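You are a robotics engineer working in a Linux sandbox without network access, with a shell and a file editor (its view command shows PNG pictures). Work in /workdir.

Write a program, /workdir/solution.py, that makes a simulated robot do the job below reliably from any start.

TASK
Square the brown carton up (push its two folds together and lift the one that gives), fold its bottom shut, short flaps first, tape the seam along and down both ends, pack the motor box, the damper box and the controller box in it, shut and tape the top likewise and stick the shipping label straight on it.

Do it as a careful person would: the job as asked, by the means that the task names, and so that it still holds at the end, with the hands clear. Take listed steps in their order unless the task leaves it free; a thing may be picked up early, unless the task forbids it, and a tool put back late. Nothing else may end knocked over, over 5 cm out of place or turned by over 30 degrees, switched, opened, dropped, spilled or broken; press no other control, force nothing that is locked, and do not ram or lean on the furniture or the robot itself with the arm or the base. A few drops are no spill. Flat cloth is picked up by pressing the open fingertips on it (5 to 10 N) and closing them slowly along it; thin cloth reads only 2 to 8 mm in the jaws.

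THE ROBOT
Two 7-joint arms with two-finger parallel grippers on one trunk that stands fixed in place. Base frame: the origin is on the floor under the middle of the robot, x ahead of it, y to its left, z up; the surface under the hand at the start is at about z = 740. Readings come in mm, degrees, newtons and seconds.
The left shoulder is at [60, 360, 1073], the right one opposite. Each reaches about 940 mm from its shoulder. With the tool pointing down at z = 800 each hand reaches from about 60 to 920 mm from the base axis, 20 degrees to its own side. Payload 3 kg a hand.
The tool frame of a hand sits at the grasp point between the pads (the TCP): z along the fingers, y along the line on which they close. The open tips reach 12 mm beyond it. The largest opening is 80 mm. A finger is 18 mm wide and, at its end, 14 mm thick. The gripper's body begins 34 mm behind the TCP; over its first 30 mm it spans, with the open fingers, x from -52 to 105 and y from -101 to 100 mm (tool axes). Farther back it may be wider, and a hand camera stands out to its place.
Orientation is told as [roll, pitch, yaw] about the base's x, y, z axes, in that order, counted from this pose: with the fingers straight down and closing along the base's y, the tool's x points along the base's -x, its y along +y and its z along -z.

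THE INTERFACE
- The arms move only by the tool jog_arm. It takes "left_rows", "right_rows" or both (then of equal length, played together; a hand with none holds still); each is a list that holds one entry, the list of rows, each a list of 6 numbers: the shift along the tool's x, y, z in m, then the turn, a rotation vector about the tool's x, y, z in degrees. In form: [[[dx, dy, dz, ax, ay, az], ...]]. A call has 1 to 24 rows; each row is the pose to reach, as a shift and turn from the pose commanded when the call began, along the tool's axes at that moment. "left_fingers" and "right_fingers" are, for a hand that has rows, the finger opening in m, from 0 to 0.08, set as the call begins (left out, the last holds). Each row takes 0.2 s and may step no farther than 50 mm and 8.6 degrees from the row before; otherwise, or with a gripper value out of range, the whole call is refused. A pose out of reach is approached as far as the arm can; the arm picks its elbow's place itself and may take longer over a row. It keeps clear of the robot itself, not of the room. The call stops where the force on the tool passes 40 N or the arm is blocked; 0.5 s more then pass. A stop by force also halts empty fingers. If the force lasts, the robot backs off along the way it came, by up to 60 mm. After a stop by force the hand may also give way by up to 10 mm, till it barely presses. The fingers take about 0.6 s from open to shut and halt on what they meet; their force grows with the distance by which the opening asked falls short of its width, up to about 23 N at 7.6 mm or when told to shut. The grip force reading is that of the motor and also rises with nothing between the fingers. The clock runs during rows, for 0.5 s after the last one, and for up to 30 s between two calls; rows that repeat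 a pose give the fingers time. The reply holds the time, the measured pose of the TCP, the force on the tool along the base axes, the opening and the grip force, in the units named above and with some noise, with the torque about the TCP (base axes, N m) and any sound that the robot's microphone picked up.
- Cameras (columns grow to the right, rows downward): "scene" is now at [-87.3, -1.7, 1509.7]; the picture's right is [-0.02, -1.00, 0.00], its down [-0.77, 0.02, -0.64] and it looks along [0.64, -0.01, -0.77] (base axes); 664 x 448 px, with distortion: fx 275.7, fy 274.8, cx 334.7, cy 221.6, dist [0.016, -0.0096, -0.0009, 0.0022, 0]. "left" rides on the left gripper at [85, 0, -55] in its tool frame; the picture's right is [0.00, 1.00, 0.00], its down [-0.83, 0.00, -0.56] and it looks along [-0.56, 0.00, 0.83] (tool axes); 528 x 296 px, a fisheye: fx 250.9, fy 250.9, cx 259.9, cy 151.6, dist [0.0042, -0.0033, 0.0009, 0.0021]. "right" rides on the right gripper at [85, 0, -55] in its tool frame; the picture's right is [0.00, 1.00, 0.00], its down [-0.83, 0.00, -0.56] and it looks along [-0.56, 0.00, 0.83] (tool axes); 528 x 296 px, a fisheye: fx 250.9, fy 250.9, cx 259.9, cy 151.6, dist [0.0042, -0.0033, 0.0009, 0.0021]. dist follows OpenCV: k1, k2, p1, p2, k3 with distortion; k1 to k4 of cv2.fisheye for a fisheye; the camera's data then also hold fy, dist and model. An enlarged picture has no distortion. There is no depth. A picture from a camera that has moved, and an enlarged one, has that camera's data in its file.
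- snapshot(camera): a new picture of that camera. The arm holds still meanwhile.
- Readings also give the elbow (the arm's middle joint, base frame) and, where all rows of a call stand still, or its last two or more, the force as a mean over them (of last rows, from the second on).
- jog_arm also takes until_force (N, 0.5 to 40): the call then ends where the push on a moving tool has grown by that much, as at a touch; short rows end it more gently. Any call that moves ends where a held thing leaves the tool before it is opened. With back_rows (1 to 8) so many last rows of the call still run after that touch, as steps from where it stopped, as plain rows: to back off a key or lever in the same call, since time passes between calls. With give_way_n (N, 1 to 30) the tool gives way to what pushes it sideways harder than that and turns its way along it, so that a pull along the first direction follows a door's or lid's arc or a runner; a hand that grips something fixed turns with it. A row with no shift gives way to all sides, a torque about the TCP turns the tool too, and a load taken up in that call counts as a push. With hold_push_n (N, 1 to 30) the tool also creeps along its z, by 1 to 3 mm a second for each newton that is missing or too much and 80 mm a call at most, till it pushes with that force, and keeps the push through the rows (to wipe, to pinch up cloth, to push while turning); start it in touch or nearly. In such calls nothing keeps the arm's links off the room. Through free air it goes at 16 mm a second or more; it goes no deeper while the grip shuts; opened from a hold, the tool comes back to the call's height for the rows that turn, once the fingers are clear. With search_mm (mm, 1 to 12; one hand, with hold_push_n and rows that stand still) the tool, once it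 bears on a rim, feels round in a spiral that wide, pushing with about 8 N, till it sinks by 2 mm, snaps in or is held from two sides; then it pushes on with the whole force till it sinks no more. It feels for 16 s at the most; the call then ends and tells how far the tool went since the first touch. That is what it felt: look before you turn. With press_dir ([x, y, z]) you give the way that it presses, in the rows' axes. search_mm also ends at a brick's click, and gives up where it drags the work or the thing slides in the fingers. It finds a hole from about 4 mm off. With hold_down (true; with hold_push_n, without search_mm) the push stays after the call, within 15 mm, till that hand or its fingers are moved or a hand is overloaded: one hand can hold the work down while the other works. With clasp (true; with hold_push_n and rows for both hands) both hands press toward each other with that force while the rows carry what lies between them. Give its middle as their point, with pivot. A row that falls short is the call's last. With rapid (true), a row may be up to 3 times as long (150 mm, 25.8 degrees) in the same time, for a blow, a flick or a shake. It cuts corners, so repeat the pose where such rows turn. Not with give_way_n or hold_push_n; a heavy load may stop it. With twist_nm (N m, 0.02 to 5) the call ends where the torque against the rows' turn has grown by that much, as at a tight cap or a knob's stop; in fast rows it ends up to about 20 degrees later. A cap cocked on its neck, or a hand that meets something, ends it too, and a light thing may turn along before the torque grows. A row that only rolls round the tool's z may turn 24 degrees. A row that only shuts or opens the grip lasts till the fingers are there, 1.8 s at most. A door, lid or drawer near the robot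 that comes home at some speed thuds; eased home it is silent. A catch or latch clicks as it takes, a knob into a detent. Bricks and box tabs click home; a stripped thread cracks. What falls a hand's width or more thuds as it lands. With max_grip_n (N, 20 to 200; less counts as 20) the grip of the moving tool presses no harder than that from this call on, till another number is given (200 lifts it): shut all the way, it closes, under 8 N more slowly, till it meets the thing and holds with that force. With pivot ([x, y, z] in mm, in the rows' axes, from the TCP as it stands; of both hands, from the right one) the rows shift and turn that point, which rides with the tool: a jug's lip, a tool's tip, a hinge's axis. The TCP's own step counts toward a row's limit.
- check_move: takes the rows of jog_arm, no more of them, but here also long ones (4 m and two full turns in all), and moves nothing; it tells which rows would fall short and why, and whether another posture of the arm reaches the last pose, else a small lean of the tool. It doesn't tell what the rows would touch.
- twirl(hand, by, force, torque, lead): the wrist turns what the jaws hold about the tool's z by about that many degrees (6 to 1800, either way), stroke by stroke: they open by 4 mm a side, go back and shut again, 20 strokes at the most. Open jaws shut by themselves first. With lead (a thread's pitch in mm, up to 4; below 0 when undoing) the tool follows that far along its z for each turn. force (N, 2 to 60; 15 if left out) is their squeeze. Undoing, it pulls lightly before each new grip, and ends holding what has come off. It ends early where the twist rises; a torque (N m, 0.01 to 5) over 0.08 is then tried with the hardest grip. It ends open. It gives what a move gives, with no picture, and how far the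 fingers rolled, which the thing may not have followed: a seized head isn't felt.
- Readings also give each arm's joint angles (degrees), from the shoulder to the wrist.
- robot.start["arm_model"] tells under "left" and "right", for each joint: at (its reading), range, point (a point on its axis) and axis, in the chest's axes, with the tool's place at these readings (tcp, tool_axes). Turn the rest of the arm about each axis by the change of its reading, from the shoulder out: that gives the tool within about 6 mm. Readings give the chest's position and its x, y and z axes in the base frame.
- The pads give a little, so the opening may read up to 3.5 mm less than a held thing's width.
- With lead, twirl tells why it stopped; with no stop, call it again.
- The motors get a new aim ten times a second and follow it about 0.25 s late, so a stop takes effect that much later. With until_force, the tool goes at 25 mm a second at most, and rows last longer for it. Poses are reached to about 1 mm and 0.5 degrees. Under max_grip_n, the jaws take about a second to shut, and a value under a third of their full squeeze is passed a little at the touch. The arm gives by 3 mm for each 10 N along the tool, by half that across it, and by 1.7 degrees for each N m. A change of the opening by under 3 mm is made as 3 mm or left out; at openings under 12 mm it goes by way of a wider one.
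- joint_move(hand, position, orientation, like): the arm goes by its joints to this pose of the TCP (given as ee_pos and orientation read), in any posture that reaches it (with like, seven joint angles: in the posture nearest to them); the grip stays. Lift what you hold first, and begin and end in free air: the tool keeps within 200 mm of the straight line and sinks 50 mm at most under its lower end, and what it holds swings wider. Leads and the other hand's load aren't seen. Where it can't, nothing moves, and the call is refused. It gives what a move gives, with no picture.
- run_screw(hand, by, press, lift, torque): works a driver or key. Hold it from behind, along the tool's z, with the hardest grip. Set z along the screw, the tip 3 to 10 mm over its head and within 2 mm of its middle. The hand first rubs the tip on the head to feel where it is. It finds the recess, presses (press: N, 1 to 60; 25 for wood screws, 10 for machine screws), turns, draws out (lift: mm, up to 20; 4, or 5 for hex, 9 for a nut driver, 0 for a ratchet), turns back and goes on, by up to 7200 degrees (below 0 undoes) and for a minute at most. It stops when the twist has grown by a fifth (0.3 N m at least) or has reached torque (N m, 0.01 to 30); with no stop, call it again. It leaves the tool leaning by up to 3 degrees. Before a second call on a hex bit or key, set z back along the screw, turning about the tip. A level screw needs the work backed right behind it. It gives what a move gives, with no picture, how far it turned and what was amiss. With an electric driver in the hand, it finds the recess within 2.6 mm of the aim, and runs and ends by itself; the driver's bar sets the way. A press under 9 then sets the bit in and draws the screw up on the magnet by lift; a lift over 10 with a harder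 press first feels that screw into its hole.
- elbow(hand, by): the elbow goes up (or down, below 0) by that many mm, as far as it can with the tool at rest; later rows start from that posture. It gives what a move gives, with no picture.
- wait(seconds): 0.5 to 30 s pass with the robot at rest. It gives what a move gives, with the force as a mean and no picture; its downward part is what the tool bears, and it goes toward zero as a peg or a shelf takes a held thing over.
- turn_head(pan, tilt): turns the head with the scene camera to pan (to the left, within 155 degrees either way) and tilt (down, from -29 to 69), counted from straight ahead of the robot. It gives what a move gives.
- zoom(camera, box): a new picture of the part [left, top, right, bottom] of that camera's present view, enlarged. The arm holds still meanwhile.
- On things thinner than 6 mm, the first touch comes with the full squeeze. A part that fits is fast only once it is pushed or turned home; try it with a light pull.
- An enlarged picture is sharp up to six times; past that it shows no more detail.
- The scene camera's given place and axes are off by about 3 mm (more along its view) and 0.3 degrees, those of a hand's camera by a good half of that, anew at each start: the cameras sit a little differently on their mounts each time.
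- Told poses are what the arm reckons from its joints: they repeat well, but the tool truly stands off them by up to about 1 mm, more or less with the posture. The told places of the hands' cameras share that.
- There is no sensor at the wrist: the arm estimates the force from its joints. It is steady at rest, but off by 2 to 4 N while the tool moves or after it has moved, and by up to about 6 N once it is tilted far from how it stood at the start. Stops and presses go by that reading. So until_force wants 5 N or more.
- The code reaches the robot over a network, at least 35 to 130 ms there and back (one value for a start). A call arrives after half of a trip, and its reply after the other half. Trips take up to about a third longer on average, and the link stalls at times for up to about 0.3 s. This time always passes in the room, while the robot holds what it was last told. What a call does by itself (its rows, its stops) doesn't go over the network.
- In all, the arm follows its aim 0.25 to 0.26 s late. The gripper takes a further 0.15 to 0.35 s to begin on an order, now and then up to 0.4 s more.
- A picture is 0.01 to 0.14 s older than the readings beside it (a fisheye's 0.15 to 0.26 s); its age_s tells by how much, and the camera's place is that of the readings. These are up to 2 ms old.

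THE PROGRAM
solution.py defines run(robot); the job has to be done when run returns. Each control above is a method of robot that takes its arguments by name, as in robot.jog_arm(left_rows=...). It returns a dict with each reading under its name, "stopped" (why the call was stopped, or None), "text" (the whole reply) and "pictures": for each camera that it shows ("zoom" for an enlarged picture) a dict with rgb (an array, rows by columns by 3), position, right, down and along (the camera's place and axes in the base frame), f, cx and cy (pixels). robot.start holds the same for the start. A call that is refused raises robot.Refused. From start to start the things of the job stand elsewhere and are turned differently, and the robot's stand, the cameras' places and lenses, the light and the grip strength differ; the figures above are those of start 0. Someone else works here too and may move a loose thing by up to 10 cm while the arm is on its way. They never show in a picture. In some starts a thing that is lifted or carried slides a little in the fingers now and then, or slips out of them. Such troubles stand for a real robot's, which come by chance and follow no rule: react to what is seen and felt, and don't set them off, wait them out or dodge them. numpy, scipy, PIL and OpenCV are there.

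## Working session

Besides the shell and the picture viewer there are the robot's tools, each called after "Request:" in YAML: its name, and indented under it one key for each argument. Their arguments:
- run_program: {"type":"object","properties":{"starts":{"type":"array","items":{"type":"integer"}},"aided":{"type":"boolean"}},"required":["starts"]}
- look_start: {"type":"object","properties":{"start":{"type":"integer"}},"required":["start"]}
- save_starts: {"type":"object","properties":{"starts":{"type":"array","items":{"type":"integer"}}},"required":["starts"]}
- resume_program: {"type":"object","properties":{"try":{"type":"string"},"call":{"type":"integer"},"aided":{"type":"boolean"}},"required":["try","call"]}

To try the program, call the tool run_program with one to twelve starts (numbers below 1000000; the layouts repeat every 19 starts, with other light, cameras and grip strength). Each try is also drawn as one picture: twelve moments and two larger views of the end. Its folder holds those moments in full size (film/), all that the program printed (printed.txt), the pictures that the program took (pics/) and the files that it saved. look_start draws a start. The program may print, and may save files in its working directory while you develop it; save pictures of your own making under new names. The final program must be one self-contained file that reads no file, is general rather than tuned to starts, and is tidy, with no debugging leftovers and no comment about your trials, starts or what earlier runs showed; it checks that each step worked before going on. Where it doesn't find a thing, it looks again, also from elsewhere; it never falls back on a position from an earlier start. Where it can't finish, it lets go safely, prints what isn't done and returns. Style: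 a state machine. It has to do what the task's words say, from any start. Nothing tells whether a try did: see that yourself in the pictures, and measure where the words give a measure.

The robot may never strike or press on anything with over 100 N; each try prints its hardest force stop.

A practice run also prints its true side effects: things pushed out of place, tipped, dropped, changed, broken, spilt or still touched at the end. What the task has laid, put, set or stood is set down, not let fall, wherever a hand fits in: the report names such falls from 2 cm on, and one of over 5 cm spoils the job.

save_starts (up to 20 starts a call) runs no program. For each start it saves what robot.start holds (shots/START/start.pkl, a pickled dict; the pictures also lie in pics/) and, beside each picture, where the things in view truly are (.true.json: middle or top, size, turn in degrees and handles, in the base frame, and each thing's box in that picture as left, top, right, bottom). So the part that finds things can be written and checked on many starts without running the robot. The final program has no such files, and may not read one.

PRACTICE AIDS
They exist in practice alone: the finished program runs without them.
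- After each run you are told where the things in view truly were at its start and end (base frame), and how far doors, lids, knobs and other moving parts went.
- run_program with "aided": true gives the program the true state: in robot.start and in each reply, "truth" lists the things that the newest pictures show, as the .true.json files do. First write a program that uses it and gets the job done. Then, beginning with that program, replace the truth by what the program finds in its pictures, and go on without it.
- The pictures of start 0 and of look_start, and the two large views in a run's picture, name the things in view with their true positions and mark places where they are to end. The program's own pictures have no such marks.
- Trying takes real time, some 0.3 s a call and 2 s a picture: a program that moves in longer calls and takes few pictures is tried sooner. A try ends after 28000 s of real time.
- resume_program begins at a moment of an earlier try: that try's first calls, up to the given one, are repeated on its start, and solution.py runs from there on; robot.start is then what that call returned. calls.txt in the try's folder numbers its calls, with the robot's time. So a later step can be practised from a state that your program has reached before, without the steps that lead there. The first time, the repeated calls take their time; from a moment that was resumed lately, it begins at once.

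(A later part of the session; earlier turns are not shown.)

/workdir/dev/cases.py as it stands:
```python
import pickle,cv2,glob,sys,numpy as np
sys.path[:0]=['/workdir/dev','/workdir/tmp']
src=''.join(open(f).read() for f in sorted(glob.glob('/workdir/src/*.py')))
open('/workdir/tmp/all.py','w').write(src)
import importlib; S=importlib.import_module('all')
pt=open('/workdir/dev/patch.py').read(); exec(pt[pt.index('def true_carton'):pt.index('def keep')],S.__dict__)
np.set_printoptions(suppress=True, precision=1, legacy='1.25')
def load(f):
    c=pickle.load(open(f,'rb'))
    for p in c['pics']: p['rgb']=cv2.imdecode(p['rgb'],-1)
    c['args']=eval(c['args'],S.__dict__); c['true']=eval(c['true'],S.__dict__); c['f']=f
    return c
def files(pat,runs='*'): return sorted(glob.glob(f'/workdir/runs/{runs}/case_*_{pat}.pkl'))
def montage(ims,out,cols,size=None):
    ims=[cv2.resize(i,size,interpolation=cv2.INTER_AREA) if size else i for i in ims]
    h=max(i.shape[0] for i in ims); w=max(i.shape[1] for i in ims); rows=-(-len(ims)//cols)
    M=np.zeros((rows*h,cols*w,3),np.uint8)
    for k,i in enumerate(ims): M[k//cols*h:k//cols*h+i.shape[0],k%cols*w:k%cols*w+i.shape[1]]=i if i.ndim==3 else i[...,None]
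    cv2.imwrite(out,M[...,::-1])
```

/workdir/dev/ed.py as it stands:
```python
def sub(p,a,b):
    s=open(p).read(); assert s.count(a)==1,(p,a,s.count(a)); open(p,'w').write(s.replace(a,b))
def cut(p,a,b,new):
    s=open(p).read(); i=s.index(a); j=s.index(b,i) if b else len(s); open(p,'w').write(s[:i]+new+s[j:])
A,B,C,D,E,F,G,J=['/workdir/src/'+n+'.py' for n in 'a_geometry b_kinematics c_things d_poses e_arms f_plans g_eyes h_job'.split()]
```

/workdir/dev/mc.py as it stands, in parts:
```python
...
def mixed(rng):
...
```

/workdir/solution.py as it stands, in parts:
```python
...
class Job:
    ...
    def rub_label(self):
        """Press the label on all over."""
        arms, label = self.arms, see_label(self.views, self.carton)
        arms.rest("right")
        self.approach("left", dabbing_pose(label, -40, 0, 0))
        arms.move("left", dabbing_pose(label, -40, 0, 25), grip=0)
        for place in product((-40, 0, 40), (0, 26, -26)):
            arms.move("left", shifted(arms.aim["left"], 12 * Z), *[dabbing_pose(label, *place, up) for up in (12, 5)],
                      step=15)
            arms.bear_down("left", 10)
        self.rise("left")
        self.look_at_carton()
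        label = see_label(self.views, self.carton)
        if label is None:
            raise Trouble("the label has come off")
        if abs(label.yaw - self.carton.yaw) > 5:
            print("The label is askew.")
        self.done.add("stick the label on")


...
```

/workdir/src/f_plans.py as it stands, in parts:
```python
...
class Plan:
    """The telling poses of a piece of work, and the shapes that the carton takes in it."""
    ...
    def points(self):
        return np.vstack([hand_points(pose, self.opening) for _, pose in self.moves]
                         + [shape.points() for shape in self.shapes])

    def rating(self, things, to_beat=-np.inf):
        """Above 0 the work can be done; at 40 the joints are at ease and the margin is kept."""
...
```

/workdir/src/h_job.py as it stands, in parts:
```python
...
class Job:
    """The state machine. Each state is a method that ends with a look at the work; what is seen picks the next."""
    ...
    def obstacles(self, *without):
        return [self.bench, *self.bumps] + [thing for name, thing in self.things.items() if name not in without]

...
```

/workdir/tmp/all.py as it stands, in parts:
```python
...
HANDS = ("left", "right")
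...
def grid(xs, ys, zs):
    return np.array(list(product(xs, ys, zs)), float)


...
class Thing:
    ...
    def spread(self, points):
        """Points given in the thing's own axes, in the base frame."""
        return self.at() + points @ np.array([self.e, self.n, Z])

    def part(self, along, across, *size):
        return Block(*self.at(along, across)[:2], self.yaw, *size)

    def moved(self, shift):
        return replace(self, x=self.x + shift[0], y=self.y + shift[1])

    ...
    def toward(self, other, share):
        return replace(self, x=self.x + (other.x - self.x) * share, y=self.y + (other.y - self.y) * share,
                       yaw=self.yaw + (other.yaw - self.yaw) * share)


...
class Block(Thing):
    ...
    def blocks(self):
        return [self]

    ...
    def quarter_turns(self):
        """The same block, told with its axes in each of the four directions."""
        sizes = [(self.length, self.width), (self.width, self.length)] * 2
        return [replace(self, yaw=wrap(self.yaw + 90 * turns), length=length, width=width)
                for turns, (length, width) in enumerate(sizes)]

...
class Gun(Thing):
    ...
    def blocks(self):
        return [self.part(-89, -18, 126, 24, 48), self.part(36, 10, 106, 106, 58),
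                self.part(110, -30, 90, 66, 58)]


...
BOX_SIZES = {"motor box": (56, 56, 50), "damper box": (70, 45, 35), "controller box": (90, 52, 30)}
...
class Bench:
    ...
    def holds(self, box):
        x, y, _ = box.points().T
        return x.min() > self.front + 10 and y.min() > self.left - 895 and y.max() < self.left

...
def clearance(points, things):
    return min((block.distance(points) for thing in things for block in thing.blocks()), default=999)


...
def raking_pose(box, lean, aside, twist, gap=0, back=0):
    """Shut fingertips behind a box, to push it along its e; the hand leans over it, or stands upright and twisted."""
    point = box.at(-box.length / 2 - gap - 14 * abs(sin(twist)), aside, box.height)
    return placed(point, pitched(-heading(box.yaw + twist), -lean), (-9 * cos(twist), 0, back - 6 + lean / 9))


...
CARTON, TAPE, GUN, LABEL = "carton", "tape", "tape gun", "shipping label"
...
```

View /workdir/tmp/m.png

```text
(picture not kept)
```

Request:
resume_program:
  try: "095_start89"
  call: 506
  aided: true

```text
start 89: the program ran to its end; ended at 1042 s after 35 calls; force stops 0; side effects: none; picture: runs/102_start89/film.png
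truly, at the start (base frame, mm): motor box middle [486.0, -31.0, 765.0], turned 13.0 degrees; brown carton inside top [682.0, -204.0, 818.0], turned -137.0 degrees; damper box middle [485.0, 60.0, 757.0], turned -35.0 degrees; controller box middle [604.0, 16.0, 755.0], turned -109.0 degrees; shipping label middle [740.0, 5.0, 815.0], turned -90.0 degrees; brown carton back wall middle [602.0, -339.0, 751.0], turned to 178.0 degrees (shut 90.0, open 0.0); brown carton back top flap middle [662.0, -404.0, 751.0], turned to 0.0 degrees (shut 90.0, open 0.0); brown carton right bottom flap middle [519.0, -300.0, 744.0], turned to -0.0 degrees (shut 90.0, open 0.0); brown carton back bottom flap middle [542.0, -273.0, 751.0], turned to 0.0 degrees (shut 90.0, open 0.0); landing cloth middle [595.0, 239.0, 760.0], its own corners [[621.0, 339.0, 741.0], [656.0, 260.0, 756.0], [626.0, 188.0, 782.0], [478.0, 276.0, 741.0]], 23% lying open; red tape gun middle [649.0, -628.0, 769.0], turned 5.0 degrees; brown carton front top flap middle [773.0, -303.0, 742.0], turned to 0.0 degrees (shut 90.0, open 0.0); label feeder middle [766.0, 5.0, 777.0], turned -90.0 degrees; brown carton front bottom flap middle [652.0, -172.0, 742.0], turned to 0.0 degrees (shut 90.0, open 0.0); brown carton left wall middle [738.0, -214.0, 748.0], turned to 2.0 degrees (shut 90.0, open 0.0); brown carton left top flap middle [796.0, -276.0, 748.0], turned to 0.0 degrees (shut 90.0, open 0.0)
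truly, at the end (base frame, mm): brown carton middle [615.0, -330.0, 792.0], turned -155.0 degrees; shipping label middle [563.0, -231.0, 845.0], turned 116.0 degrees; brown carton right top flap middle [513.0, -291.0, 838.0], turned to 92.1 degrees (shut 90.0, open 0.0); brown carton right wall middle [479.0, -309.0, 792.0], turned to 87.5 degrees (shut 90.0, open 0.0); brown carton front top flap middle [599.0, -295.0, 843.0], turned to 90.2 degrees (shut 90.0, open 0.0); lens filter tin middle [545.0, 575.0, 761.0], turned -90.0 degrees; spare battery middle [545.0, 670.0, 762.0], turned -90.0 degrees; brown carton back top flap middle [561.0, -228.0, 843.0], turned to 90.3 degrees (shut 90.0, open 0.0); spare motor middle [545.0, 480.0, 763.0], turned -90.0 degrees; brown carton right bottom flap middle [513.0, -291.0, 745.0], turned to 89.7 degrees (shut 90.0, open 0.0); spare battery middle [650.0, 623.0, 762.0], turned -90.0 degrees; brown carton left top flap middle [648.0, -232.0, 837.0], turned to 93.3 degrees (shut 90.0, open 0.0); wind meter middle [650.0, 528.0, 760.0], turned -90.0 degrees
truly, parts that move: brown carton back wall turns from 90 (shut) to 0 (open) degrees: 178 at the start, 92.5 to 178 on the way, 92.5 at the end; brown carton back top flap turns from 90 (shut) to 0 (open) degrees: 0 at the start, 0 to 90.3 on the way, 90.3 at the end; brown carton right bottom flap turns from 90 (shut) to 0 (open) degrees: -0 at the start, -0 to 89.7 on the way, 89.7 at the end; brown carton back bottom flap turns from 90 (shut) to 0 (open) degrees: 0 at the start, 0 to 0 on the way, 0 at the end; brown carton front top flap turns from 90 (shut) to 0 (open) degrees: 0 at the start, 0 to 90.3 on the way, 90.2 at the end; brown carton front bottom flap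 turns from 90 (shut) to 0 (open) degrees: 0 at the start, 0 to 0 on the way, 0 at the end; brown carton left wall turns from 90 (shut) to 0 (open) degrees: 2 at the start, 2 to 87.5 on the way, 87.5 at the end; brown carton left top flap turns from 90 (shut) to 0 (open) degrees: 0 at the start, 0 to 93.3 on the way, 93.3 at the end
All done.
calls 541 real 69
```

```bash
cd /workdir && grep "jog\|see_label" runs/102_start89/moves.txt | sed 's/ q\[[^]]*\]//g; s/rub_label:[0-9]* //' | cut -c1-110 | head -40
```

```text
    see_label  L(561.4 -229.1 24.8 105.3) 0.2s
516 995.7 jog rub_label:2037 | l [521,-245,884] F[1,-1,0] w0
517 997.1 jog rub_label:2039 | l [521,-245,863] F[1,-2,3] w0
518 999.2 jog rub_label:2041 | l [521,-245,860] F[0,2,11] w0
519 1000.6 jog rub_label:2039 | l [510,-222,861] F[3,-2,1] w0
520 1002.8 jog rub_label:2041 | l [510,-222,860] F[2,-1,10] w0
521 1004.6 jog rub_label:2039 | l [532,-269,860] F[0,-2,4] w0
522 1006.8 jog rub_label:2041 | l [532,-269,860] F[-1,0,10] w0
523 1008.6 jog rub_label:2039 | l [558,-228,862] F[2,-2,0] w0
524 1010.8 jog rub_label:2041 | l [558,-228,860] F[0,1,9] w0
525 1012.1 jog rub_label:2039 | l [546,-205,860] F[1,-2,4] w0
526 1014.3 jog rub_label:2041 | l [546,-205,860] F[0,0,10] w0
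527 1016.1 jog rub_label:2039 | l [568,-252,862] F[2,-1,2] w0
528 1018.3 jog rub_label:2041 | l [568,-252,860] F[0,2,10] w0
529 1020.1 jog rub_label:2039 | l [594,-212,860] F[2,-1,2] w0
530 1022.3 jog rub_label:2041 | l [594,-212,860] F[1,2,11] w0
531 1023.7 jog rub_label:2039 | l [582,-188,862] F[2,-1,2] w0
532 1025.9 jog rub_label:2041 | l [582,-188,860] F[0,2,11] w0
533 1027.7 jog rub_label:2039 | l [604,-235,861] F[2,-1,2] w0
534 1029.9 jog rub_label:2041 | l [604,-236,860] F[0,2,11] w0
535 1031.5 jog rise:1399 | l [604,-234,1010] F[2,-1,0] w0
    see_label  L(561.1 -228.1 23.6 105.3) 0.2s
```

```bash
cd /workdir && python - <<'E'
import sys; sys.path.insert(0,'dev')
from ed import *
sub(J,"for up in (12, 5)]","for up in (14, 8)]")
E
cat dev/x_drag.py; for f in $(grep -l "def drag\|_drag\|DRAG" runs/*/solution.py); do d=$(dirname $f); echo == $d; cut -c1-200 $d/printed.txt | head -24; done
```

```text
def run(robot):
    spy=Spy(robot); job=Job(spy); arms=job.arms; job.look_round(); T=spy.truth
    def tell(tag,name,hand):
        spy.snapshot(camera=hand); t=T[name]; print('  ',tag,t['centre'],'yaw',t['yaw'],'tilt',t['tilt'],'F',arms.force(hand))
    for name in BOX_SIZES:
        for opening,lean,cam,angle,depth in((0,0,0,90,3),(16,0,90,-90,3),(0,30,90,90,3),(0,30,0,-90,4),(16,30,180,45,4)):
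            b=job.things[name]; hand='left' if b.y>-100 else 'right'; arms.rest(OTHER[hand])
            things=job.obstacles(name)+[job.carton]
            def dp(b,up,c): return touching(b.at(up=b.height+up),pitched(heading(c),lean),Z)
            d=heading(b.yaw+angle)*45
            if clearance(b.moved(d).points(),things)<5 or not job.bench.holds(b.moved(d)): d=-d
            if clearance(b.moved(d).points(),things)<5 or not job.bench.holds(b.moved(d)): print('skip',name); continue
            c,r=choose([b.yaw+cam,b.yaw+cam+180],lambda c:Plan([(hand,dp(x,0,c)) for x in(b,b.moved(d))],opening=opening,margin=10),things)
            if r<10: print('skip2',name); continue
            try:
                b=job.look_down_at(hand,name,dp(b,0,c))
                print(name,opening,lean,cam,angle,depth,'want',d.round())
                arms.move(hand,dp(b,40,c),dp(b,8,c),grip=opening); tell('over',name,hand)
                arms.move(hand,dp(b,-depth,c),step=3); tell('down',name,hand)
                arms.move(hand,dp(b.moved(d),-depth,c),step=6); tell('drag',name,hand)
                arms.move(hand,dp(b.moved(d),30,c),step=6); tell('up  ',name,hand)
            except Trouble as e: print('T',e)
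            job.rise(hand); job.things[name]=true_thing(T,name)
== runs/061_start24
   no leaflet
calls 8 real 7
== runs/062_start19
calls 7 real 5
== runs/062_start20
calls 7 real 7
== runs/062_start21
   no leaflet
calls 7 real 6
== runs/062_start22
   no leaflet
   no truth 'red tape gun'
survey: no truth
too much trouble 3
calls 3 real 2
== runs/062_start23
calls 7 real 5
== runs/062_start25
   no leaflet
   no truth 'red tape gun'
survey: no truth
too much trouble 3
calls 3 real 2
== runs/062_start26
   no leaflet
calls 7 real 6
== runs/062_start27
   no leaflet
   no truth 'red tape gun'
survey: no truth
too much trouble 3
calls 3 real 3
== runs/062_start28
   no leaflet
calls 7 real 5
== runs/063_start29
calls 7 real 7
== runs/063_start30
   no leaflet
   no truth 'red tape gun'
survey: no truth
too much trouble 3
calls 3 real 4
== runs/063_start31
   no leaflet
   no truth 'brown carton'
survey: no truth
too much trouble 3
calls 3 real 3
== runs/063_start32
   no leaflet
   no truth 'brown carton'
survey: no truth
too much trouble 3
calls 3 real 3
== runs/063_start33
   no leaflet
   no truth 'red tape gun'
survey: no truth
too much trouble 3
calls 3 real 3
== runs/063_start34
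   no leaflet
calls 7 real 6
== runs/063_start35
   no leaflet
calls 7 real 6
== runs/063_start36
calls 7 real 6
== runs/063_start37
calls 7 real 6
== runs/064_start5
square: stopped in row 9 (right hand): the force on the tool passed its limit at 48 N (the readings are from after the stop); the commanded pose is now the measured one
square: stopped in row 9 (right hand): the force on the tool passed its limit at 45 N (the readings are from after the stop); the commanded pose is now the measured one
too much trouble 103
calls 103 real 135
== runs/065_start5
square: stopped in row 5 (right hand): the force on the tool passed its limit at 40 N (the readings are from after the stop); the commanded pose is now the measured one
square: stopped in row 5 (right hand): the force on the tool passed its limit at 40 N (the readings are from after the stop); the commanded pose is now the measured one
too much trouble 110
calls 110 real 39
== runs/066_start5
square: stopped in row 9 (left hand): the force on the tool passed its limit at 40 N (the readings are from after the stop); the commanded pose is now the measured one
too much trouble 88
calls 88 real 10
== runs/067_start5
0 0 -1.5 ['14N:2.0', '20N:2.0', '27N:2.0', '32N:2.0'] [0.  2.9] [-4.3 27.9  9.3]
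0 0 -3 ['14N:2.0', '21N:2.0', '26N:2.2', '30N:6.6'] [-0.2  3.1] [-5.  25.6  8.9]
0 0 2 ['13N:2.0', '19N:5.6', '25N:6.2', '30N:6.4'] [-1.   3.5] [-1.2 26.5  6.4]
0 -0.8 0 ['12N:2.0', '18N:2.0', '24N:2.1', '31N:2.1'] [-0.2  2.7] [-3.1 27.3  8.4]
0 -0.8 -2 ['12N:2.0', '17N:2.0', '25N:2.1', '32N:2.1'] [-0.1  3.1] [-3.4 27.3  7.8]
5 -1 -2 ['14N:2.0', '17N:2.0', '26N:2.0', '31N:2.0'] [-0.1  3.2] [-4.3 25.5  8.6]
-5 3 -2 ['12N:2.0', '18N:2.0', '24N:2.0', '33N:2.0'] [-0.2  3.4] [-3.9 26.3  8.5]
0 1.5 -2 ['12N:2.0', '18N:2.0', '25N:2.0', '32N:2.0'] [-0.2  4.2] [-4.3 25.2  7.9]
calls 193 real 125
== runs/068_start5
0 [10] 1 ['9N:2.0', '15N:2.1', '20N:2.1', '29N:2.2']
0 [10] 3 ['11N:2.0', '16N:5.5']
0 [10] 4 ['8N:2.1', '16N:5.5']
1.5 [10] 3 ['8N:2.0', '14N:5.2']
0 [0] 0 ['1N:2.0', '1N:2.0', '-0N:2.0', '0N:2.0']
0 [0] 3 ['-1N:2.0', '-1N:2.0', '-2N:2.0', '-1N:2.0']
0 [-6] 0 ['8N:2.0', '9N:2.0', '8N:2.0', '8N:2.0']
0 [-6] 3 ['8N:2.0', '7N:2.0', '6N:2.0', '7N:2.0']
0 [20] 3 ['2N:2.0', '3N:2.0', '3N:2.0', '2N:2.0']
0 [10] 5.5 ['1N:2.0', '2N:2.0', '1N:2.0', '1N:2.0']
calls 203 real 140
== runs/069_start5
0 [10] 1.5 ['15N:2.1', '23N:2.2']
0 [10] 4.5 ['15N:5.4', '23N:6.0']
0 [10] 5.3 ['15N:5.4', '23N:5.8']
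0 [10] 6 ['15N:5.5', '23N:5.9']
0 [10] 7 ['-0N:2.0', '-0N:2.0']
calls 121 real 49
== runs/070_start5
square: stopped in row 17 (right hand): the force on the tool passed its limit at 42 N (the readings are from after the stop); the commanded pose is now the measured one
square: neither fold gives
too much trouble 111
calls 111 real 47
== runs/071_start5
stand_carton: it found no way there; nothing moved
stand_carton: it found no way there; nothing moved
too much trouble 103
calls 103 real 33
== runs/072_start5
fold_long_flaps: stopped in row 15 (left hand): the force on the tool passed its limit at 42 N (the readings are from after the stop); the commanded pose is now the measured one
fold_long_flaps: stopped in row 15 (left hand): the force on the tool passed its limit at 46 N (the readings are from after the stop); the commanded pose is now the measured one
too much trouble 159
calls 159 real 125
== runs/073_start5
at C(543.0 -273.5 -35.0 bottom up 89.3 0.5 0.6 161.5 161.1)
3 C(542.5 -273.5 -35.0 bottom up 89.4 0.5 0.6 93.9 93.6)
at C(542.0 -273.5 -35.0 bottom up 87.7 1.0 0.6 162.9 164.3)
0 C(541.5 -273.0 -35.0 bottom up 88.5 1.0 0.6 95.2 95.3)
at C(540.0 -273.5 -35.0 bottom up 87.4 1.0 0.6 161.9 164.4)
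10 C(540.0 -273.0 -34.0 bottom up 88.6 1.0 0.6 98.3 99.7)
C(540.0 -273.0 -34.0 bottom up 88.6 1.0 0.6 98.3 99.7)
calls 157 real 71
== runs/074_start5
tape: stopped in row 11 (right hand): the held thing left the tool; the commanded pose is now the measured one
letting go: stopped in row 10 (right hand): the force on the tool passed its limit at 40 N (the readings are from after the stop); the commanded pose is now the measured one
rub_label: stopped in row 6 (right hand): the force on the tool passed its limit at 40 N (the readings are from after the stop); the commanded pose is now the measured one
too much trouble 412
calls 412 real 506
== runs/075_start5
397 [ 431.  500. 1120.] ([697.0, -33.0, 815.0], -106.0, 0, [814.0, 816.0], 397)
399 [ 548.   12. 1047.] ([697.0, -33.0, 815.0], -106.0, 0, [814.0, 816.0], 399)
401 [548.  12. 925.] ([697.0, -33.0, 815.0], -106.0, 0, [814.0, 816.0], 401)
404 [610.  -8. 835.] ([697.0, -33.0, 815.0], -106.0, 0, [814.0, 816.0], 404)
406 [656. -21. 838.] ([698.0, -33.0, 822.0], -106.0, 0, [815.0, 828.0], 406)
408 [659. -22. 840.] ([697.0, -34.0, 841.0], -106.0, 44, [815.0, 867.0], 408)
410 [630. -14. 945.] ([661.0, -24.0, 901.0], -106.0, 55, [856.0, 947.0], 410)
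413 [ 544. -252. 1035.] ([518.0, -257.0, 987.0], 105.0, 63, [937.0, 1036.0], 413)
415 [ 544. -251.  953.] ([518.0, -257.0, 904.0], 105.0, 63, [854.0, 954.0], 415)
417 [ 570. -244.  886.] ([537.0, -253.0, 842.0], 105.0, 51, [797.0, 888.0], 417)
419 [ 570. -244.  887.] ([542.0, -251.0, 840.0], 105.0, 43, [801.0, 879.0], 419)
421 [ 610. -234.  890.] ([579.0, -239.0, 849.0], 104.0, 38, [813.0, 884.0], 421)
424 [ 497. -264. 1015.] ([470.0, -262.0, 965.0], -152.0, 91, [897.0, 1033.0], 424)
426 [ 497. -264.  873.] ([494.0, -247.0, 838.0], -165.0, 153, [799.0, 878.0], 426)
429 [ 590. -238.  874.] ([583.0, -223.0, 824.0], -165.0, 111, [770.0, 878.0], 429)
431 [ 497. -264.  873.] ([489.0, -243.0, 819.0], -165.0, 93, [759.0, 878.0], 431)
434 [ 589. -240.  874.] ([544.0, -231.0, 843.0], -165.0, 90, [775.0, 911.0], 434)
All done.
calls 436 real 72
== runs/076_start38
   reach 30 clear_table:1292 carry:1232 right hand out of reach, approached as far as the arm can: row 4 (row 4: joint 7 at its end (1 is at the shoulder); short by 11.0 mm and 1.0 degrees)
clear_table: a pose was out of reach
   reach 49 clear_table:1292 carry:1232 right hand out of reach, approached as far as the arm can: row 4 (row 4: joint 7 at its end (1 is at the shoulder); short by 10.0 mm and 1.0 degrees)
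clear_table: a pose was out of reach
   reach 68 clear_table:1292 carry:1232 right hand out of reach, approached as far as the arm can: row 4 (row 4: joint 7 at its end (1 is at the shoulder); short by 11.0 mm and 1.0 degrees)
clear_table: a pose was out of reach
   reach 87 clear_table:1292 carry:1232 right hand out of reach, approached as far as the arm can: row 4 (row 4: joint 7 at its end (1 is at the shoulder); short by 11.0 mm and 1.0 degrees)
clear_table: a pose was out of reach
too much trouble 93
calls 93 real 198
== runs/076_start39
   reach 14 clear_table:1292 carry:1232 right hand out of reach, approached as far as the arm can: row 21 (row 21: joint 7 at its end (1 is at the shoulder); short by 3.0 mm and 4.0 degrees)
clear_table: a pose was out of reach
   reach 31 clear_table:1292 carry:1232 right hand out of reach, approached as far as the arm can: row 21 (row 21: joint 7 at its end (1 is at the shoulder); short by 2.0 mm and 3.0 degrees)
clear_table: a pose was out of reach
   reach 48 clear_table:1292 carry:1232 right hand out of reach, approached as far as the arm can: row 21 (row 21: joint 7 at its end (1 is at the shoulder); short by 3.0 mm and 4.0 degrees)
clear_table: a pose was out of reach
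   reach 65 clear_table:1292 carry:1232 right hand out of reach, approached as far as the arm can: row 21 (row 21: joint 7 at its end (1 is at the shoulder); short by 3.0 mm and 5.0 degrees)
clear_table: a pose was out of reach
too much trouble 70
calls 70 real 140
== runs/076_start41
Not done: square the carton, fold the bottom shut, tape the bottom, turn the carton upright, pack the motor box, pack the damper box, pack the controller box, fold the top shut, tape the top, stick th
calls 118 real 167
== runs/076_start44
clear_table: stopped in row 4 (right hand): the force on the tool passed its limit at 40 N (the readings are from after the stop); the commanded pose is now the measured one
clear_table: the controller box is not to be seen
clear_table: stopped in row 6 (left hand): the force on the tool passed its limit at 40 N (the readings are from after the stop); the commanded pose is now the measured one
clear_table: stopped in row 4 (left hand): the force on the tool passed its limit at 45 N (the readings are from after the stop); the commanded pose is now the measured one
too much trouble 64
calls 64 real 94
== runs/076_start46
square: the carton is not to be seen
square: the left arm cannot reach there
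square: the left arm cannot reach there
square: the left arm cannot reach there
too much trouble 68
calls 68 real 109
== runs/076_start50
Not done: square the carton, fold the bottom shut, tape the bottom, turn the carton upright, pack the motor box, pack the damper box, pack the controller box, fold the top shut, tape the top, stick th
calls 118 real 179
== runs/077_start13
survey: the leaflet is not to be seen
look_round: the leaflet is not to be seen
survey: the leaflet is not to be seen
too much trouble 5
calls 5 real 4
== runs/078_start13
survey: the leaflet is not to be seen
look_round: the leaflet is not to be seen
survey: the leaflet is not to be seen
too much trouble 5
calls 5 real 4
== runs/079_start13
Traceback (most recent call last):
  File "solution.py", line 1730, in run
    try: job.run(state)
         ~~~~~~~^^^^^^^
  File "solution.py", line 1048, in run
    state = state()
  File "solution.py", line 1718, in w
    return f()
  File "solution.py", line 1755, in slide_carton
    go((-50,0),0,3,['right'],80); go((-50,0),0,8,['right'],80); go((-50,0),0,3,['right'],0); go((40,0),0,3,['right'],80,20)
    ~~^^^^^^^^^^^^^^^^^^^^^^^^^^
  File "solution.py", line 1742, in go
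    c=tc(); mid=c.part(75,0,0,0,0); m2=replace(mid,x=mid.x+d[0],y=mid.y+d[1],yaw=mid.yaw+rot)
  File "solution.py", line 1740, in tc
    self.robot.snapshot(camera='scene'); return true_carton(T,None)
                                                ~~~~~~~~~~~^^^^^^^^
  File "solution.py", line 1654, in true_carton
    c=T['brown carton']; w=T['brown carton back wall']; now=lambda k,d: T[k]['now'] if k in T and T[k]['n']>=c['n']-2 else d
      ~^^^^^^^^^^^^^^^^
KeyError: 'brown carton'
== runs/080_start13
['right'] (-50, 0) 0 3 80 8 got -31 1 2.2 shear 2
['right'] (-50, 0) 0 8 80 8 got -44 0 0.8 shear 2
['right'] (-50, 0) 0 3 0 8 got -45 1 2.2 shear 2
['right'] (40, 0) 0 3 80 20 got 34 1 0.4 shear 2
['right', 'left'] (0, 0) 15 3 0 8 got -1 0 14.8 shear 2
['right', 'left'] (0, 0) 15 7 0 8 got 0 1 14.6 shear 2
['right', 'left'] (30, 0) 10 3 0 8 got 28 0 10.2 shear 2
calls 99 real 105
```

```bash
cd /workdir && for f in $(grep -l "tell('drag'" runs/*/solution.py); do d=$(dirname $f); echo == $d; grep -v "over\|up  " $d/printed.txt | cut -c1-110 | head -34; done | head -50
```

```text
== runs/085_start68
motor box 0 0 0 90 3 want [-8. 44.  0.]
   down [498.0, 40.0, 765.0] yaw 14.0 tilt 0 F [-1.7  3.4  8.4]
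   drag [494.0, 58.0, 775.0] yaw 13.0 tilt 29 F [-9.4 -4.9 31.4]
motor box 16 0 90 -90 3 want [-10.  44.  -0.]
   down [497.0, 43.0, 765.0] yaw 13.0 tilt 0 F [-1.9  3.7 10.1]
   drag [492.0, 65.0, 777.0] yaw 13.0 tilt 39 F [-4.8  3.6 31.3]
motor box 0 30 90 90 3 want [-10.  44.   0.]
   down [497.0, 43.0, 765.0] yaw 13.0 tilt 0 F [ 1.  -1.5  8.6]
   drag [497.0, 43.0, 765.0] yaw 13.0 tilt 0 F [ 2.2  0.7 -2. ]
motor box 0 30 0 -90 4 want [-10.  44.  -0.]
   down [497.0, 43.0, 765.0] yaw 13.0 tilt 0 F [-4.3  3.6 14.7]
T stopped in row 8 (left hand): the force on the tool passed its limit at 41 N (the readings are from after th
motor box 16 30 180 45 4 want [24. 38.  0.]
   down [497.0, 44.0, 765.0] yaw 13.0 tilt 0 F [-3.5  3.3 13.3]
   drag [512.0, 56.0, 779.0] yaw 10.0 tilt 27 F [ 6.1 -7.8 20.9]
damper box 0 0 0 90 3 want [ 34. -29.  -0.]
   down [634.0, 69.0, 757.0] yaw -54.0 tilt 0 F [0.4 2.2 0.5]
   drag [635.0, 67.0, 757.0] yaw -57.0 tilt 0 F [-0.5  2.5  1.1]
damper box 16 0 90 -90 3 want [-25.  38.  -0.]
   down [635.0, 67.0, 757.0] yaw -57.0 tilt 0 F [-1.2  3.1  6.5]
   drag [623.0, 85.0, 768.0] yaw -57.0 tilt 46 F [-3.6  2.5 17.7]
T stopped in row 2 (left hand): the force on the tool passed its limit at 40 N (the readings are from after th
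damper box 0 30 90 90 3 want [-25.  38.   0.]
   down [634.0, 69.0, 757.0] yaw -57.0 tilt 0 F [-0.6  1.   6.1]
T stopped in row 6 (left hand): the force on the tool passed its limit at 40 N (the readings are from after th
skip2 damper box
damper box 16 30 180 45 4 want [ -9. -44.  -0.]
   down [634.0, 69.0, 757.0] yaw -57.0 tilt 0 F [-1.5  3.2 10.6]
T stopped in row 8 (left hand): the force on the tool passed its limit at 40 N (the readings are from after th
controller box 0 0 0 90 3 want [17. 42.  0.]
   down [580.0, -63.0, 755.0] yaw 157.0 tilt 0 F [-1.1  3.9  6.5]
T stopped in row 4 (left hand): the force on the tool passed its limit at 40 N (the readings are from after th
controller box 16 0 90 -90 3 want [-18. -41.  -0.]
   down [581.0, -61.0, 755.0] yaw 157.0 tilt 0 F [-2.   2.1  4.6]
```

```bash
cd /workdir && python - <<'E'
import warnings; warnings.simplefilter('ignore')
import sys; sys.argv=['x','0','0']; sys.path.insert(0,'dev')
from mc import *
def stats(D):
    T=D['things']; foot=lambda t:np.vstack([k.spread(grid(np.linspace(-.5,.5,15)*k.length,np.linspace(-.5,.5,15)*k.width,(0,))) for k in t.blocks()])
    lf=D['bench'].leaflet.part(100,0,200,420,54)
    return [min(clearance(foot(T[k]),[T[LABEL]]) for k in BOX_SIZES),min(clearance(foot(T[k]),[T[j] for j in BOX_SIZES if j!=k]) for k in BOX_SIZES),min(clearance(foot(T[k]),[D['carton']]) for k in BOX_SIZES),
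      clearance(foot(D['carton']),[lf]),clearance(foot(D['carton']),[T[GUN]]),clearance(foot(D['carton']),[T[LABEL]]),clearance(foot(T[GUN]),[lf]),clearance(foot(T[LABEL]),[lf])]
R=np.array([stats(LAY[n]) for n in range(19)]); print('box-feeder box-box box-carton C-leaf C-gun C-feeder gun-leaf feeder-leaf'); print(np.sort(R,0).round().T.astype(int))
for n in (134,152,166,156): print(n,np.round(stats(mixed(np.random.default_rng(n)))))
E
cat dev/dry2.py
```

```text
box-feeder box-box box-carton C-leaf C-gun C-feeder gun-leaf feeder-leaf
[[  3  13  14  21  22  30  31  32  33  36  38  39  41  50  50  59  73  83
   99]
 [ 14  16  16  22  25  25  27  29  29  33  38  43  44  45  51  52  56  69
   80]
 [  5   7  16  20  21  24  26  32  32  40  43  53  54  56  63  66  75  87
  109]
 [  9  16  19  21  22  25  38  51  67  82  96 105 108 111 152 164 175 189
  190]
 [-11   0  14  17  18  38  40  42  43  47  49  51  57  62  67  72  73  75
   81]
 [  3  13  17  35  41  41  43  46  47  55  66  74  75 117 126 127 130 178
  185]
 [ 45  47  48  70  82  87  90  93 121 126 128 129 132 140 140 143 144 148
  215]
 [ 32  35  39  49  54  54  60  63  77  81  81  85  91  95 104 104 105 117
  159]]
134 [ 24.  34.  42.  25.  83.  84. 153.  73.]
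152 [ 22.  26.  21.  65.  39.  47. 117. 107.]
166 [ 31.  32.  50. 123.  66. 130.  88.  61.]
156 [45. 23. 52. 63. 89. 84. 93. 54.]
"""dry run of src with a fake robot:  python dev/dry2.py starts..."""
import warnings; warnings.simplefilter('ignore')
import sys,glob,pickle,time,traceback,numpy as np
sys.path[:0]=['/workdir/dev','/workdir/tmp']
import ik,lays
src=''.join(open(f).read() for f in sorted(glob.glob('/workdir/src/*.py')))
open('/workdir/tmp/all.py','w').write(src)
import importlib; S=importlib.import_module('all')
pt=open('/workdir/dev/patch.py').read(); exec(pt[pt.index('def true_carton'):pt.index('def keep')],S.__dict__)
Rot=S.Rotation
np.set_printoptions(suppress=True, precision=1, legacy='1.25')
V='-v' in sys.argv
class Fake:
    class Refused(Exception): pass
    def __init__(s,start):
        s.start=pickle.load(open(f'/workdir/shots/{start}/start.pkl','rb')); s.n=0; s.rows=0; s.q={}; s.job=None; s.said=set()
        s.P={h:(np.array(s.start[h+'_ee_pos']),Rot.from_euler('xyz',s.start[h+'_orientation'],degrees=True).as_matrix()@S.FINGERS_DOWN) for h in S.HANDS}; s.w={'left':80,'right':80}
    def rd(s):
        r={'clock':0,'stopped':None,'text':'clock\nheard: rip, snap','truth':[],'pictures':s.start['pictures']}
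        fr={f.f_code.co_name:f for f,_ in traceback.walk_stack(None)}; F=[0,0,0]
        if 'break_folds' in fr: F=list(14*s.job.carton.e)
        for h,(p,R) in s.P.items():
            r.update({h+'_ee_pos':list(p),h+'_orientation':list(Rot.from_matrix(R@S.FINGERS_DOWN).as_euler('xyz',degrees=True)),h+'_wrist_force':F,h+'_grip_width':s.w[h]})
        return r
    def where(s):
        fr=[f for f in traceback.extract_stack() if f.name in S.Job.__dict__]; return ' '.join(f'{f.name}:{f.lineno}' for f in (fr[:1]+fr[1:][-1:]))
    def say(s,t):
        if (s.where(),t[:8]) not in s.said: print('   ',s.where(),t); s.said.add((s.where(),t[:8]))
    def jog_arm(s,**k):
        s.n+=1; QS={}
        for h in S.HANDS:
            if h+'_rows' not in k: QS[h]=[ik.best(h,*s.P[h])[1]]*24; continue
            p,R=s.P[h]; ms=[]; cl=[]
            if h+'_fingers' in k:
                s.w[h]=k[h+'_fingers']*1000
                if s.w[h]==0:
                    fr={f.f_code.co_name:f for f,_ in traceback.walk_stack(None)}
                    s.w[h]=fr['take_box'].f_locals['box'].width if 'take_box' in fr else 3 if 'pinch' in fr else 22 if 'take_gun' in fr else 0
            rows=k[h+'_rows'][0]; s.rows+=len(rows)
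            for i,r in enumerate(rows):
                q=p+R@np.array(r[:3])*1000; Q=R@Rot.from_rotvec(np.radians(r[3:])).as_matrix()
                if i%2==0 or i==len(rows)-1:
                    ms.append(ik.best(h,q,Q)); pts=S.hand_points((q,Q),s.w[h])
                    cl.append(min((S.clearance(pts,[t]),n) for n,t in list(s.job.things.items())+[('bench',s.job.bench)]) if s.job.bench else (99,''))
            QS[h]=[m[1] for m in ms]; s.P[h]=(q,Q); i=int(np.argmin([m[0] for m in ms]))
            if ms[i][0]<8: s.say(f'{h} margin {ms[i][0]:.0f} row {i+1}/{len(ms)} {ms[i][1]} sw {ms[i][2]}')
            w=s.where()
            if min(cl)[0]<6 and not any(x in w for x in('take_box','carry','release_box','park','pack','put_in','lay_gun','nudge','label','reach_for')) and not(('tape' in w or 'gun' in w) and min(cl)[1]==S.GUN and h=='right'): s.say(f'{h} clear {min(cl)[0]:.0f} {min(cl)[1]}')
        G=[(ik.gap(a,c),i) for i,(a,c) in enumerate(zip(QS['left'],QS['right'])) if a and c]
        if G and min(G)[0][0]<20 and min(G)[0][1] not in('H1H2','BT'): s.say(f'gap {min(G)}')
        return s.rd()
    def joint_move(s,hand,position,orientation,like=None):
        s.n+=1; s.P[hand]=(np.array(position),Rot.from_euler('xyz',orientation,degrees=True).as_matrix()@S.FINGERS_DOWN)
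        Q={h:ik.best(h,*s.P[h]) for h in S.HANDS}
        if Q[hand][0]<8: s.say(f'{hand} JM margin {Q[hand]} {s.P[hand][0]}')
        elif all(q[1] for q in Q.values()):
            g=ik.gap(Q['left'][1],Q['right'][1])
            if g[0]<40 and g[1]!='BT': s.say(f'JM gap {g} '+str([s.P[h][0].round() for h in S.HANDS]))
        return s.rd()
    def elbow(s,**k): s.n+=1; s.packed=True; return s.rd()
    def wait(s,**k): s.n+=1; return s.rd()
    def zoom(s,**k): s.n+=1; return {'pictures':{'zoom':s.start['pictures']['scene']}}
import json,os
def truth(n):
    T=lays.T(n)
    f=f'/workdir/tmp/truth{n%19}.json'
    if os.path.exists(f):
        for k,t in json.load(open(f)).items(): T.setdefault(k,t)
    for t in T.values(): t['n']=0
    return T
if __name__=='__main__':
  for n in [int(a) for a in sys.argv[1:] if a[0]!='-']:
    D=eval(open('/workdir/tmp/layouts.txt').read(),S.__dict__)[n]; print('== start',n,'front',round(D['bench'].front),'left',round(D['bench'].left),'leaf',round(D['bench'].leaflet.x),'gun',S.brief(D['things'][S.GUN]),'lab',S.brief(D['things'][S.LABEL]))
    R=Fake(n); job=S.Job(R); R.job=job; S.Eyes.close_up=lambda *a:None
    S.see_bench=lambda p:D['bench']; S.spot=lambda nm,p,b:job.things.get(nm) or D['things'][nm]; S.see=lambda nm,p,e:e
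    S.see_tape=lambda *a:True; S.see_packed=lambda *a:R.packed; S.see_label=lambda v,c:S.stuck_label(c) if nm in('lay_label','rub_label') else None; S.spot_carton=lambda p,b,g:g[0] if g[0].x else D['carton']; S.see_carton=lambda p,e:e[0]
    state=job.survey
    def carry(name,hand,box,hold,spot,f=job.carry): print(f'    {nm} carry {name[:3]} {hand[0]} {hold} {box.x:.0f},{box.y:.0f},{box.yaw:.0f} -> {spot.x:.0f},{spot.y:.0f},{spot.yaw:.0f}'); f(name,hand,box,hold,spot)
    def nudge(name,room,f=job.nudge): b=job.things[name]; r=f(name,room); print('    nudge',name,(job.things[name].at()-b.at()).round()); return r
    cp=S.__dict__.setdefault('cp0',S.choose_pinch)
    def pin(*a): r=cp(*a); return r
    S.choose_pinch=pin
    job.carry=carry; job.nudge=nudge
    try:
      for i in range(40):
        job.tries=1+sum(1 for _ in ()) if i==0 else (job.tries+1 if state.__name__==nm and len(job.done)==nd else 1); nd=len(job.done)
        R.packed=False; t=time.process_time(); nm=state.__name__; before=dict(job.things); state(); state=job.next_state()
        if V: print(nm,R.n,R.rows,f'{time.process_time()-t:.1f}s')
        if nm=='survey': print('   ',S.brief(job.carton),'->',*[S.brief(x)[:22] for x in(job.squaring_site,job.folding_site,job.taping_site)],f'{time.process_time()-t:.1f}s', 'ratings',[round(f(x).rating(job.obstacles(*S.BOX_SIZES))) for f,x in((S.squaring_plan,job.squaring_site),(S.folding_plan,job.folding_site),(S.working_plan,job.taping_site))])
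        if nm=='slide_carton': print('    slide',S.brief(job.carton))
        if time.process_time()-t>15: print('    slow',nm,round(time.process_time()-t))
        if not state or (nm=='square' and '-s' in sys.argv): break
    except (S.Trouble,KeyError) as e: print('   TROUBLE',nm,repr(e))
    print('    calls',R.n,'rows',R.rows)
```

```bash
cd /workdir && cat > tmp/why.py <<'E'
import warnings; warnings.simplefilter('ignore')
import sys,pickle; sys.path.insert(0,'/workdir/dev')
import cases; S=cases.S; from all import *
for f in sys.argv[1:]:
    job=Job.__new__(Job); job.__dict__.update(pickle.load(open(f,'rb'))); n='controller box'; box=job.things[n]; things=job.obstacles(n); print(f)
    for start in box.quarter_turns():
        goal=start.moved(45*start.e); free=min(clearance(start.toward(goal,s).points(),things) for s in(.3,.6,1))
        out=[]
        for hand in HANDS:
            for hold in [(l,a,0) for l in(0,15,30,42) for a in(0,10,-10,25,-25)]+[(0,0,t) for t in(45,90,135,-45,-90,-135)]+[(l,a,180) for l in(0,-12,-25) for a in(0,10,-10,25,-25)]:
                poses=[raking_pose(start,*hold,4,b) for b in(60,30,0)]+[raking_pose(goal,*hold)]; P=Plan([(hand,p) for p in poses],opening=0,margin=10)
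                out.append((round(P.rating(things)),hand[0],hold,round(clearance(P.points(),things))))
        out.sort(key=lambda o:-o[0]); print(f'  dir {start.yaw:.0f} free {free:.0f} now {clearance(box.points(),things):.0f} holds {job.bench.holds(goal)}',out[:2],max(out,key=lambda o:o[3]))
E
python tmp/why.py tmp/mc_134_0.pkl tmp/mc_152_0.pkl tmp/mc_131_1.pkl tmp/mc_114_1.pkl; grep -h "^166 0" tmp/mc1.txt
```

```text
tmp/mc_134_0.pkl
  dir 69 free -23 now 19 holds False [(26, 'l', (0, 0, -90), 6), (12, 'l', (0, 0, -45), 3)] (26, 'l', (0, 0, -90), 6)
  dir 159 free 3 now 19 holds False [(22, 'l', (30, -10, 0), 7), (18, 'l', (30, -25, 0), 7)] (22, 'l', (30, -10, 0), 7)
  dir -111 free 26 now 19 holds True [(-16, 'l', (0, 0, 45), -4), (-16, 'l', (0, 0, -135), -4)] (-16, 'l', (0, 0, 45), -4)
  dir -21 free -12 now 19 holds True [(23, 'l', (0, 0, -45), 6), (15, 'l', (0, 10, 0), 4)] (23, 'l', (0, 0, -45), 6)
tmp/mc_152_0.pkl
  dir 87 free 24 now 24 holds True [(40, 'l', (0, 0, -45), 12), (40, 'l', (0, 0, -90), 12)] (40, 'l', (0, 0, -45), 12)
  dir 177 free 37 now 24 holds True [(38, 'r', (30, 25, 0), 11), (38, 'r', (42, 25, 0), 19)] (38, 'r', (42, 25, 0), 19)
  dir -93 free 24 now 24 holds True [(12, 'l', (0, 0, 90), 3), (-17, 'l', (0, 0, 45), -4)] (12, 'l', (0, 0, 90), 3)
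  dir -3 free -13 now 24 holds True [(40, 'l', (0, -25, 0), 12), (33, 'r', (0, -25, 0), 12)] (40, 'l', (0, -25, 0), 12)
tmp/mc_131_1.pkl
  dir 130 free 11 now 12 holds True [(-79, 'l', (-25, 25, 180), -20), (-79, 'r', (-25, 25, 180), -20)] (-100, 'l', (0, 0, -90), -5)
  dir -140 free 25 now 12 holds True [(-10, 'l', (42, 25, 0), -2), (-10, 'r', (42, 25, 0), -2)] (-10, 'l', (42, 25, 0), -2)
  dir -50 free 12 now 12 holds True [(-23, 'l', (0, 0, 90), -6), (-23, 'r', (0, 0, 90), -6)] (-23, 'l', (0, 0, 90), -6)
  dir 40 free -24 now 12 holds True [(-48, 'l', (0, 0, 0), -12), (-48, 'l', (0, 10, 0), -12)] (-100, 'l', (0, -25, 0), -11)
tmp/mc_114_1.pkl
  dir 52 free -1 now 11 holds False [(-100, 'l', (0, 0, 0), -24), (-100, 'l', (0, 10, 0), -19)] (-100, 'l', (0, 25, 180), -7)
  dir 142 free 7 now 11 holds False [(-11, 'l', (42, 0, 0), -3), (-11, 'l', (42, -10, 0), -3)] (-11, 'l', (42, 0, 0), -3)
  dir -128 free -1 now 11 holds True [(-100, 'l', (0, 0, 0), -24), (-100, 'l', (0, 10, 0), -24)] (-100, 'l', (0, 0, 90), -2)
  dir -38 free -24 now 11 holds True [(-100, 'l', (0, 0, 0), -13), (-100, 'l', (0, 10, 0), -4)] (-100, 'l', (0, 25, 0), -2)
166 0 cmr cdr nc nc nc nc nc nc nc nc nc nc FAIL clear_table 296s
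```

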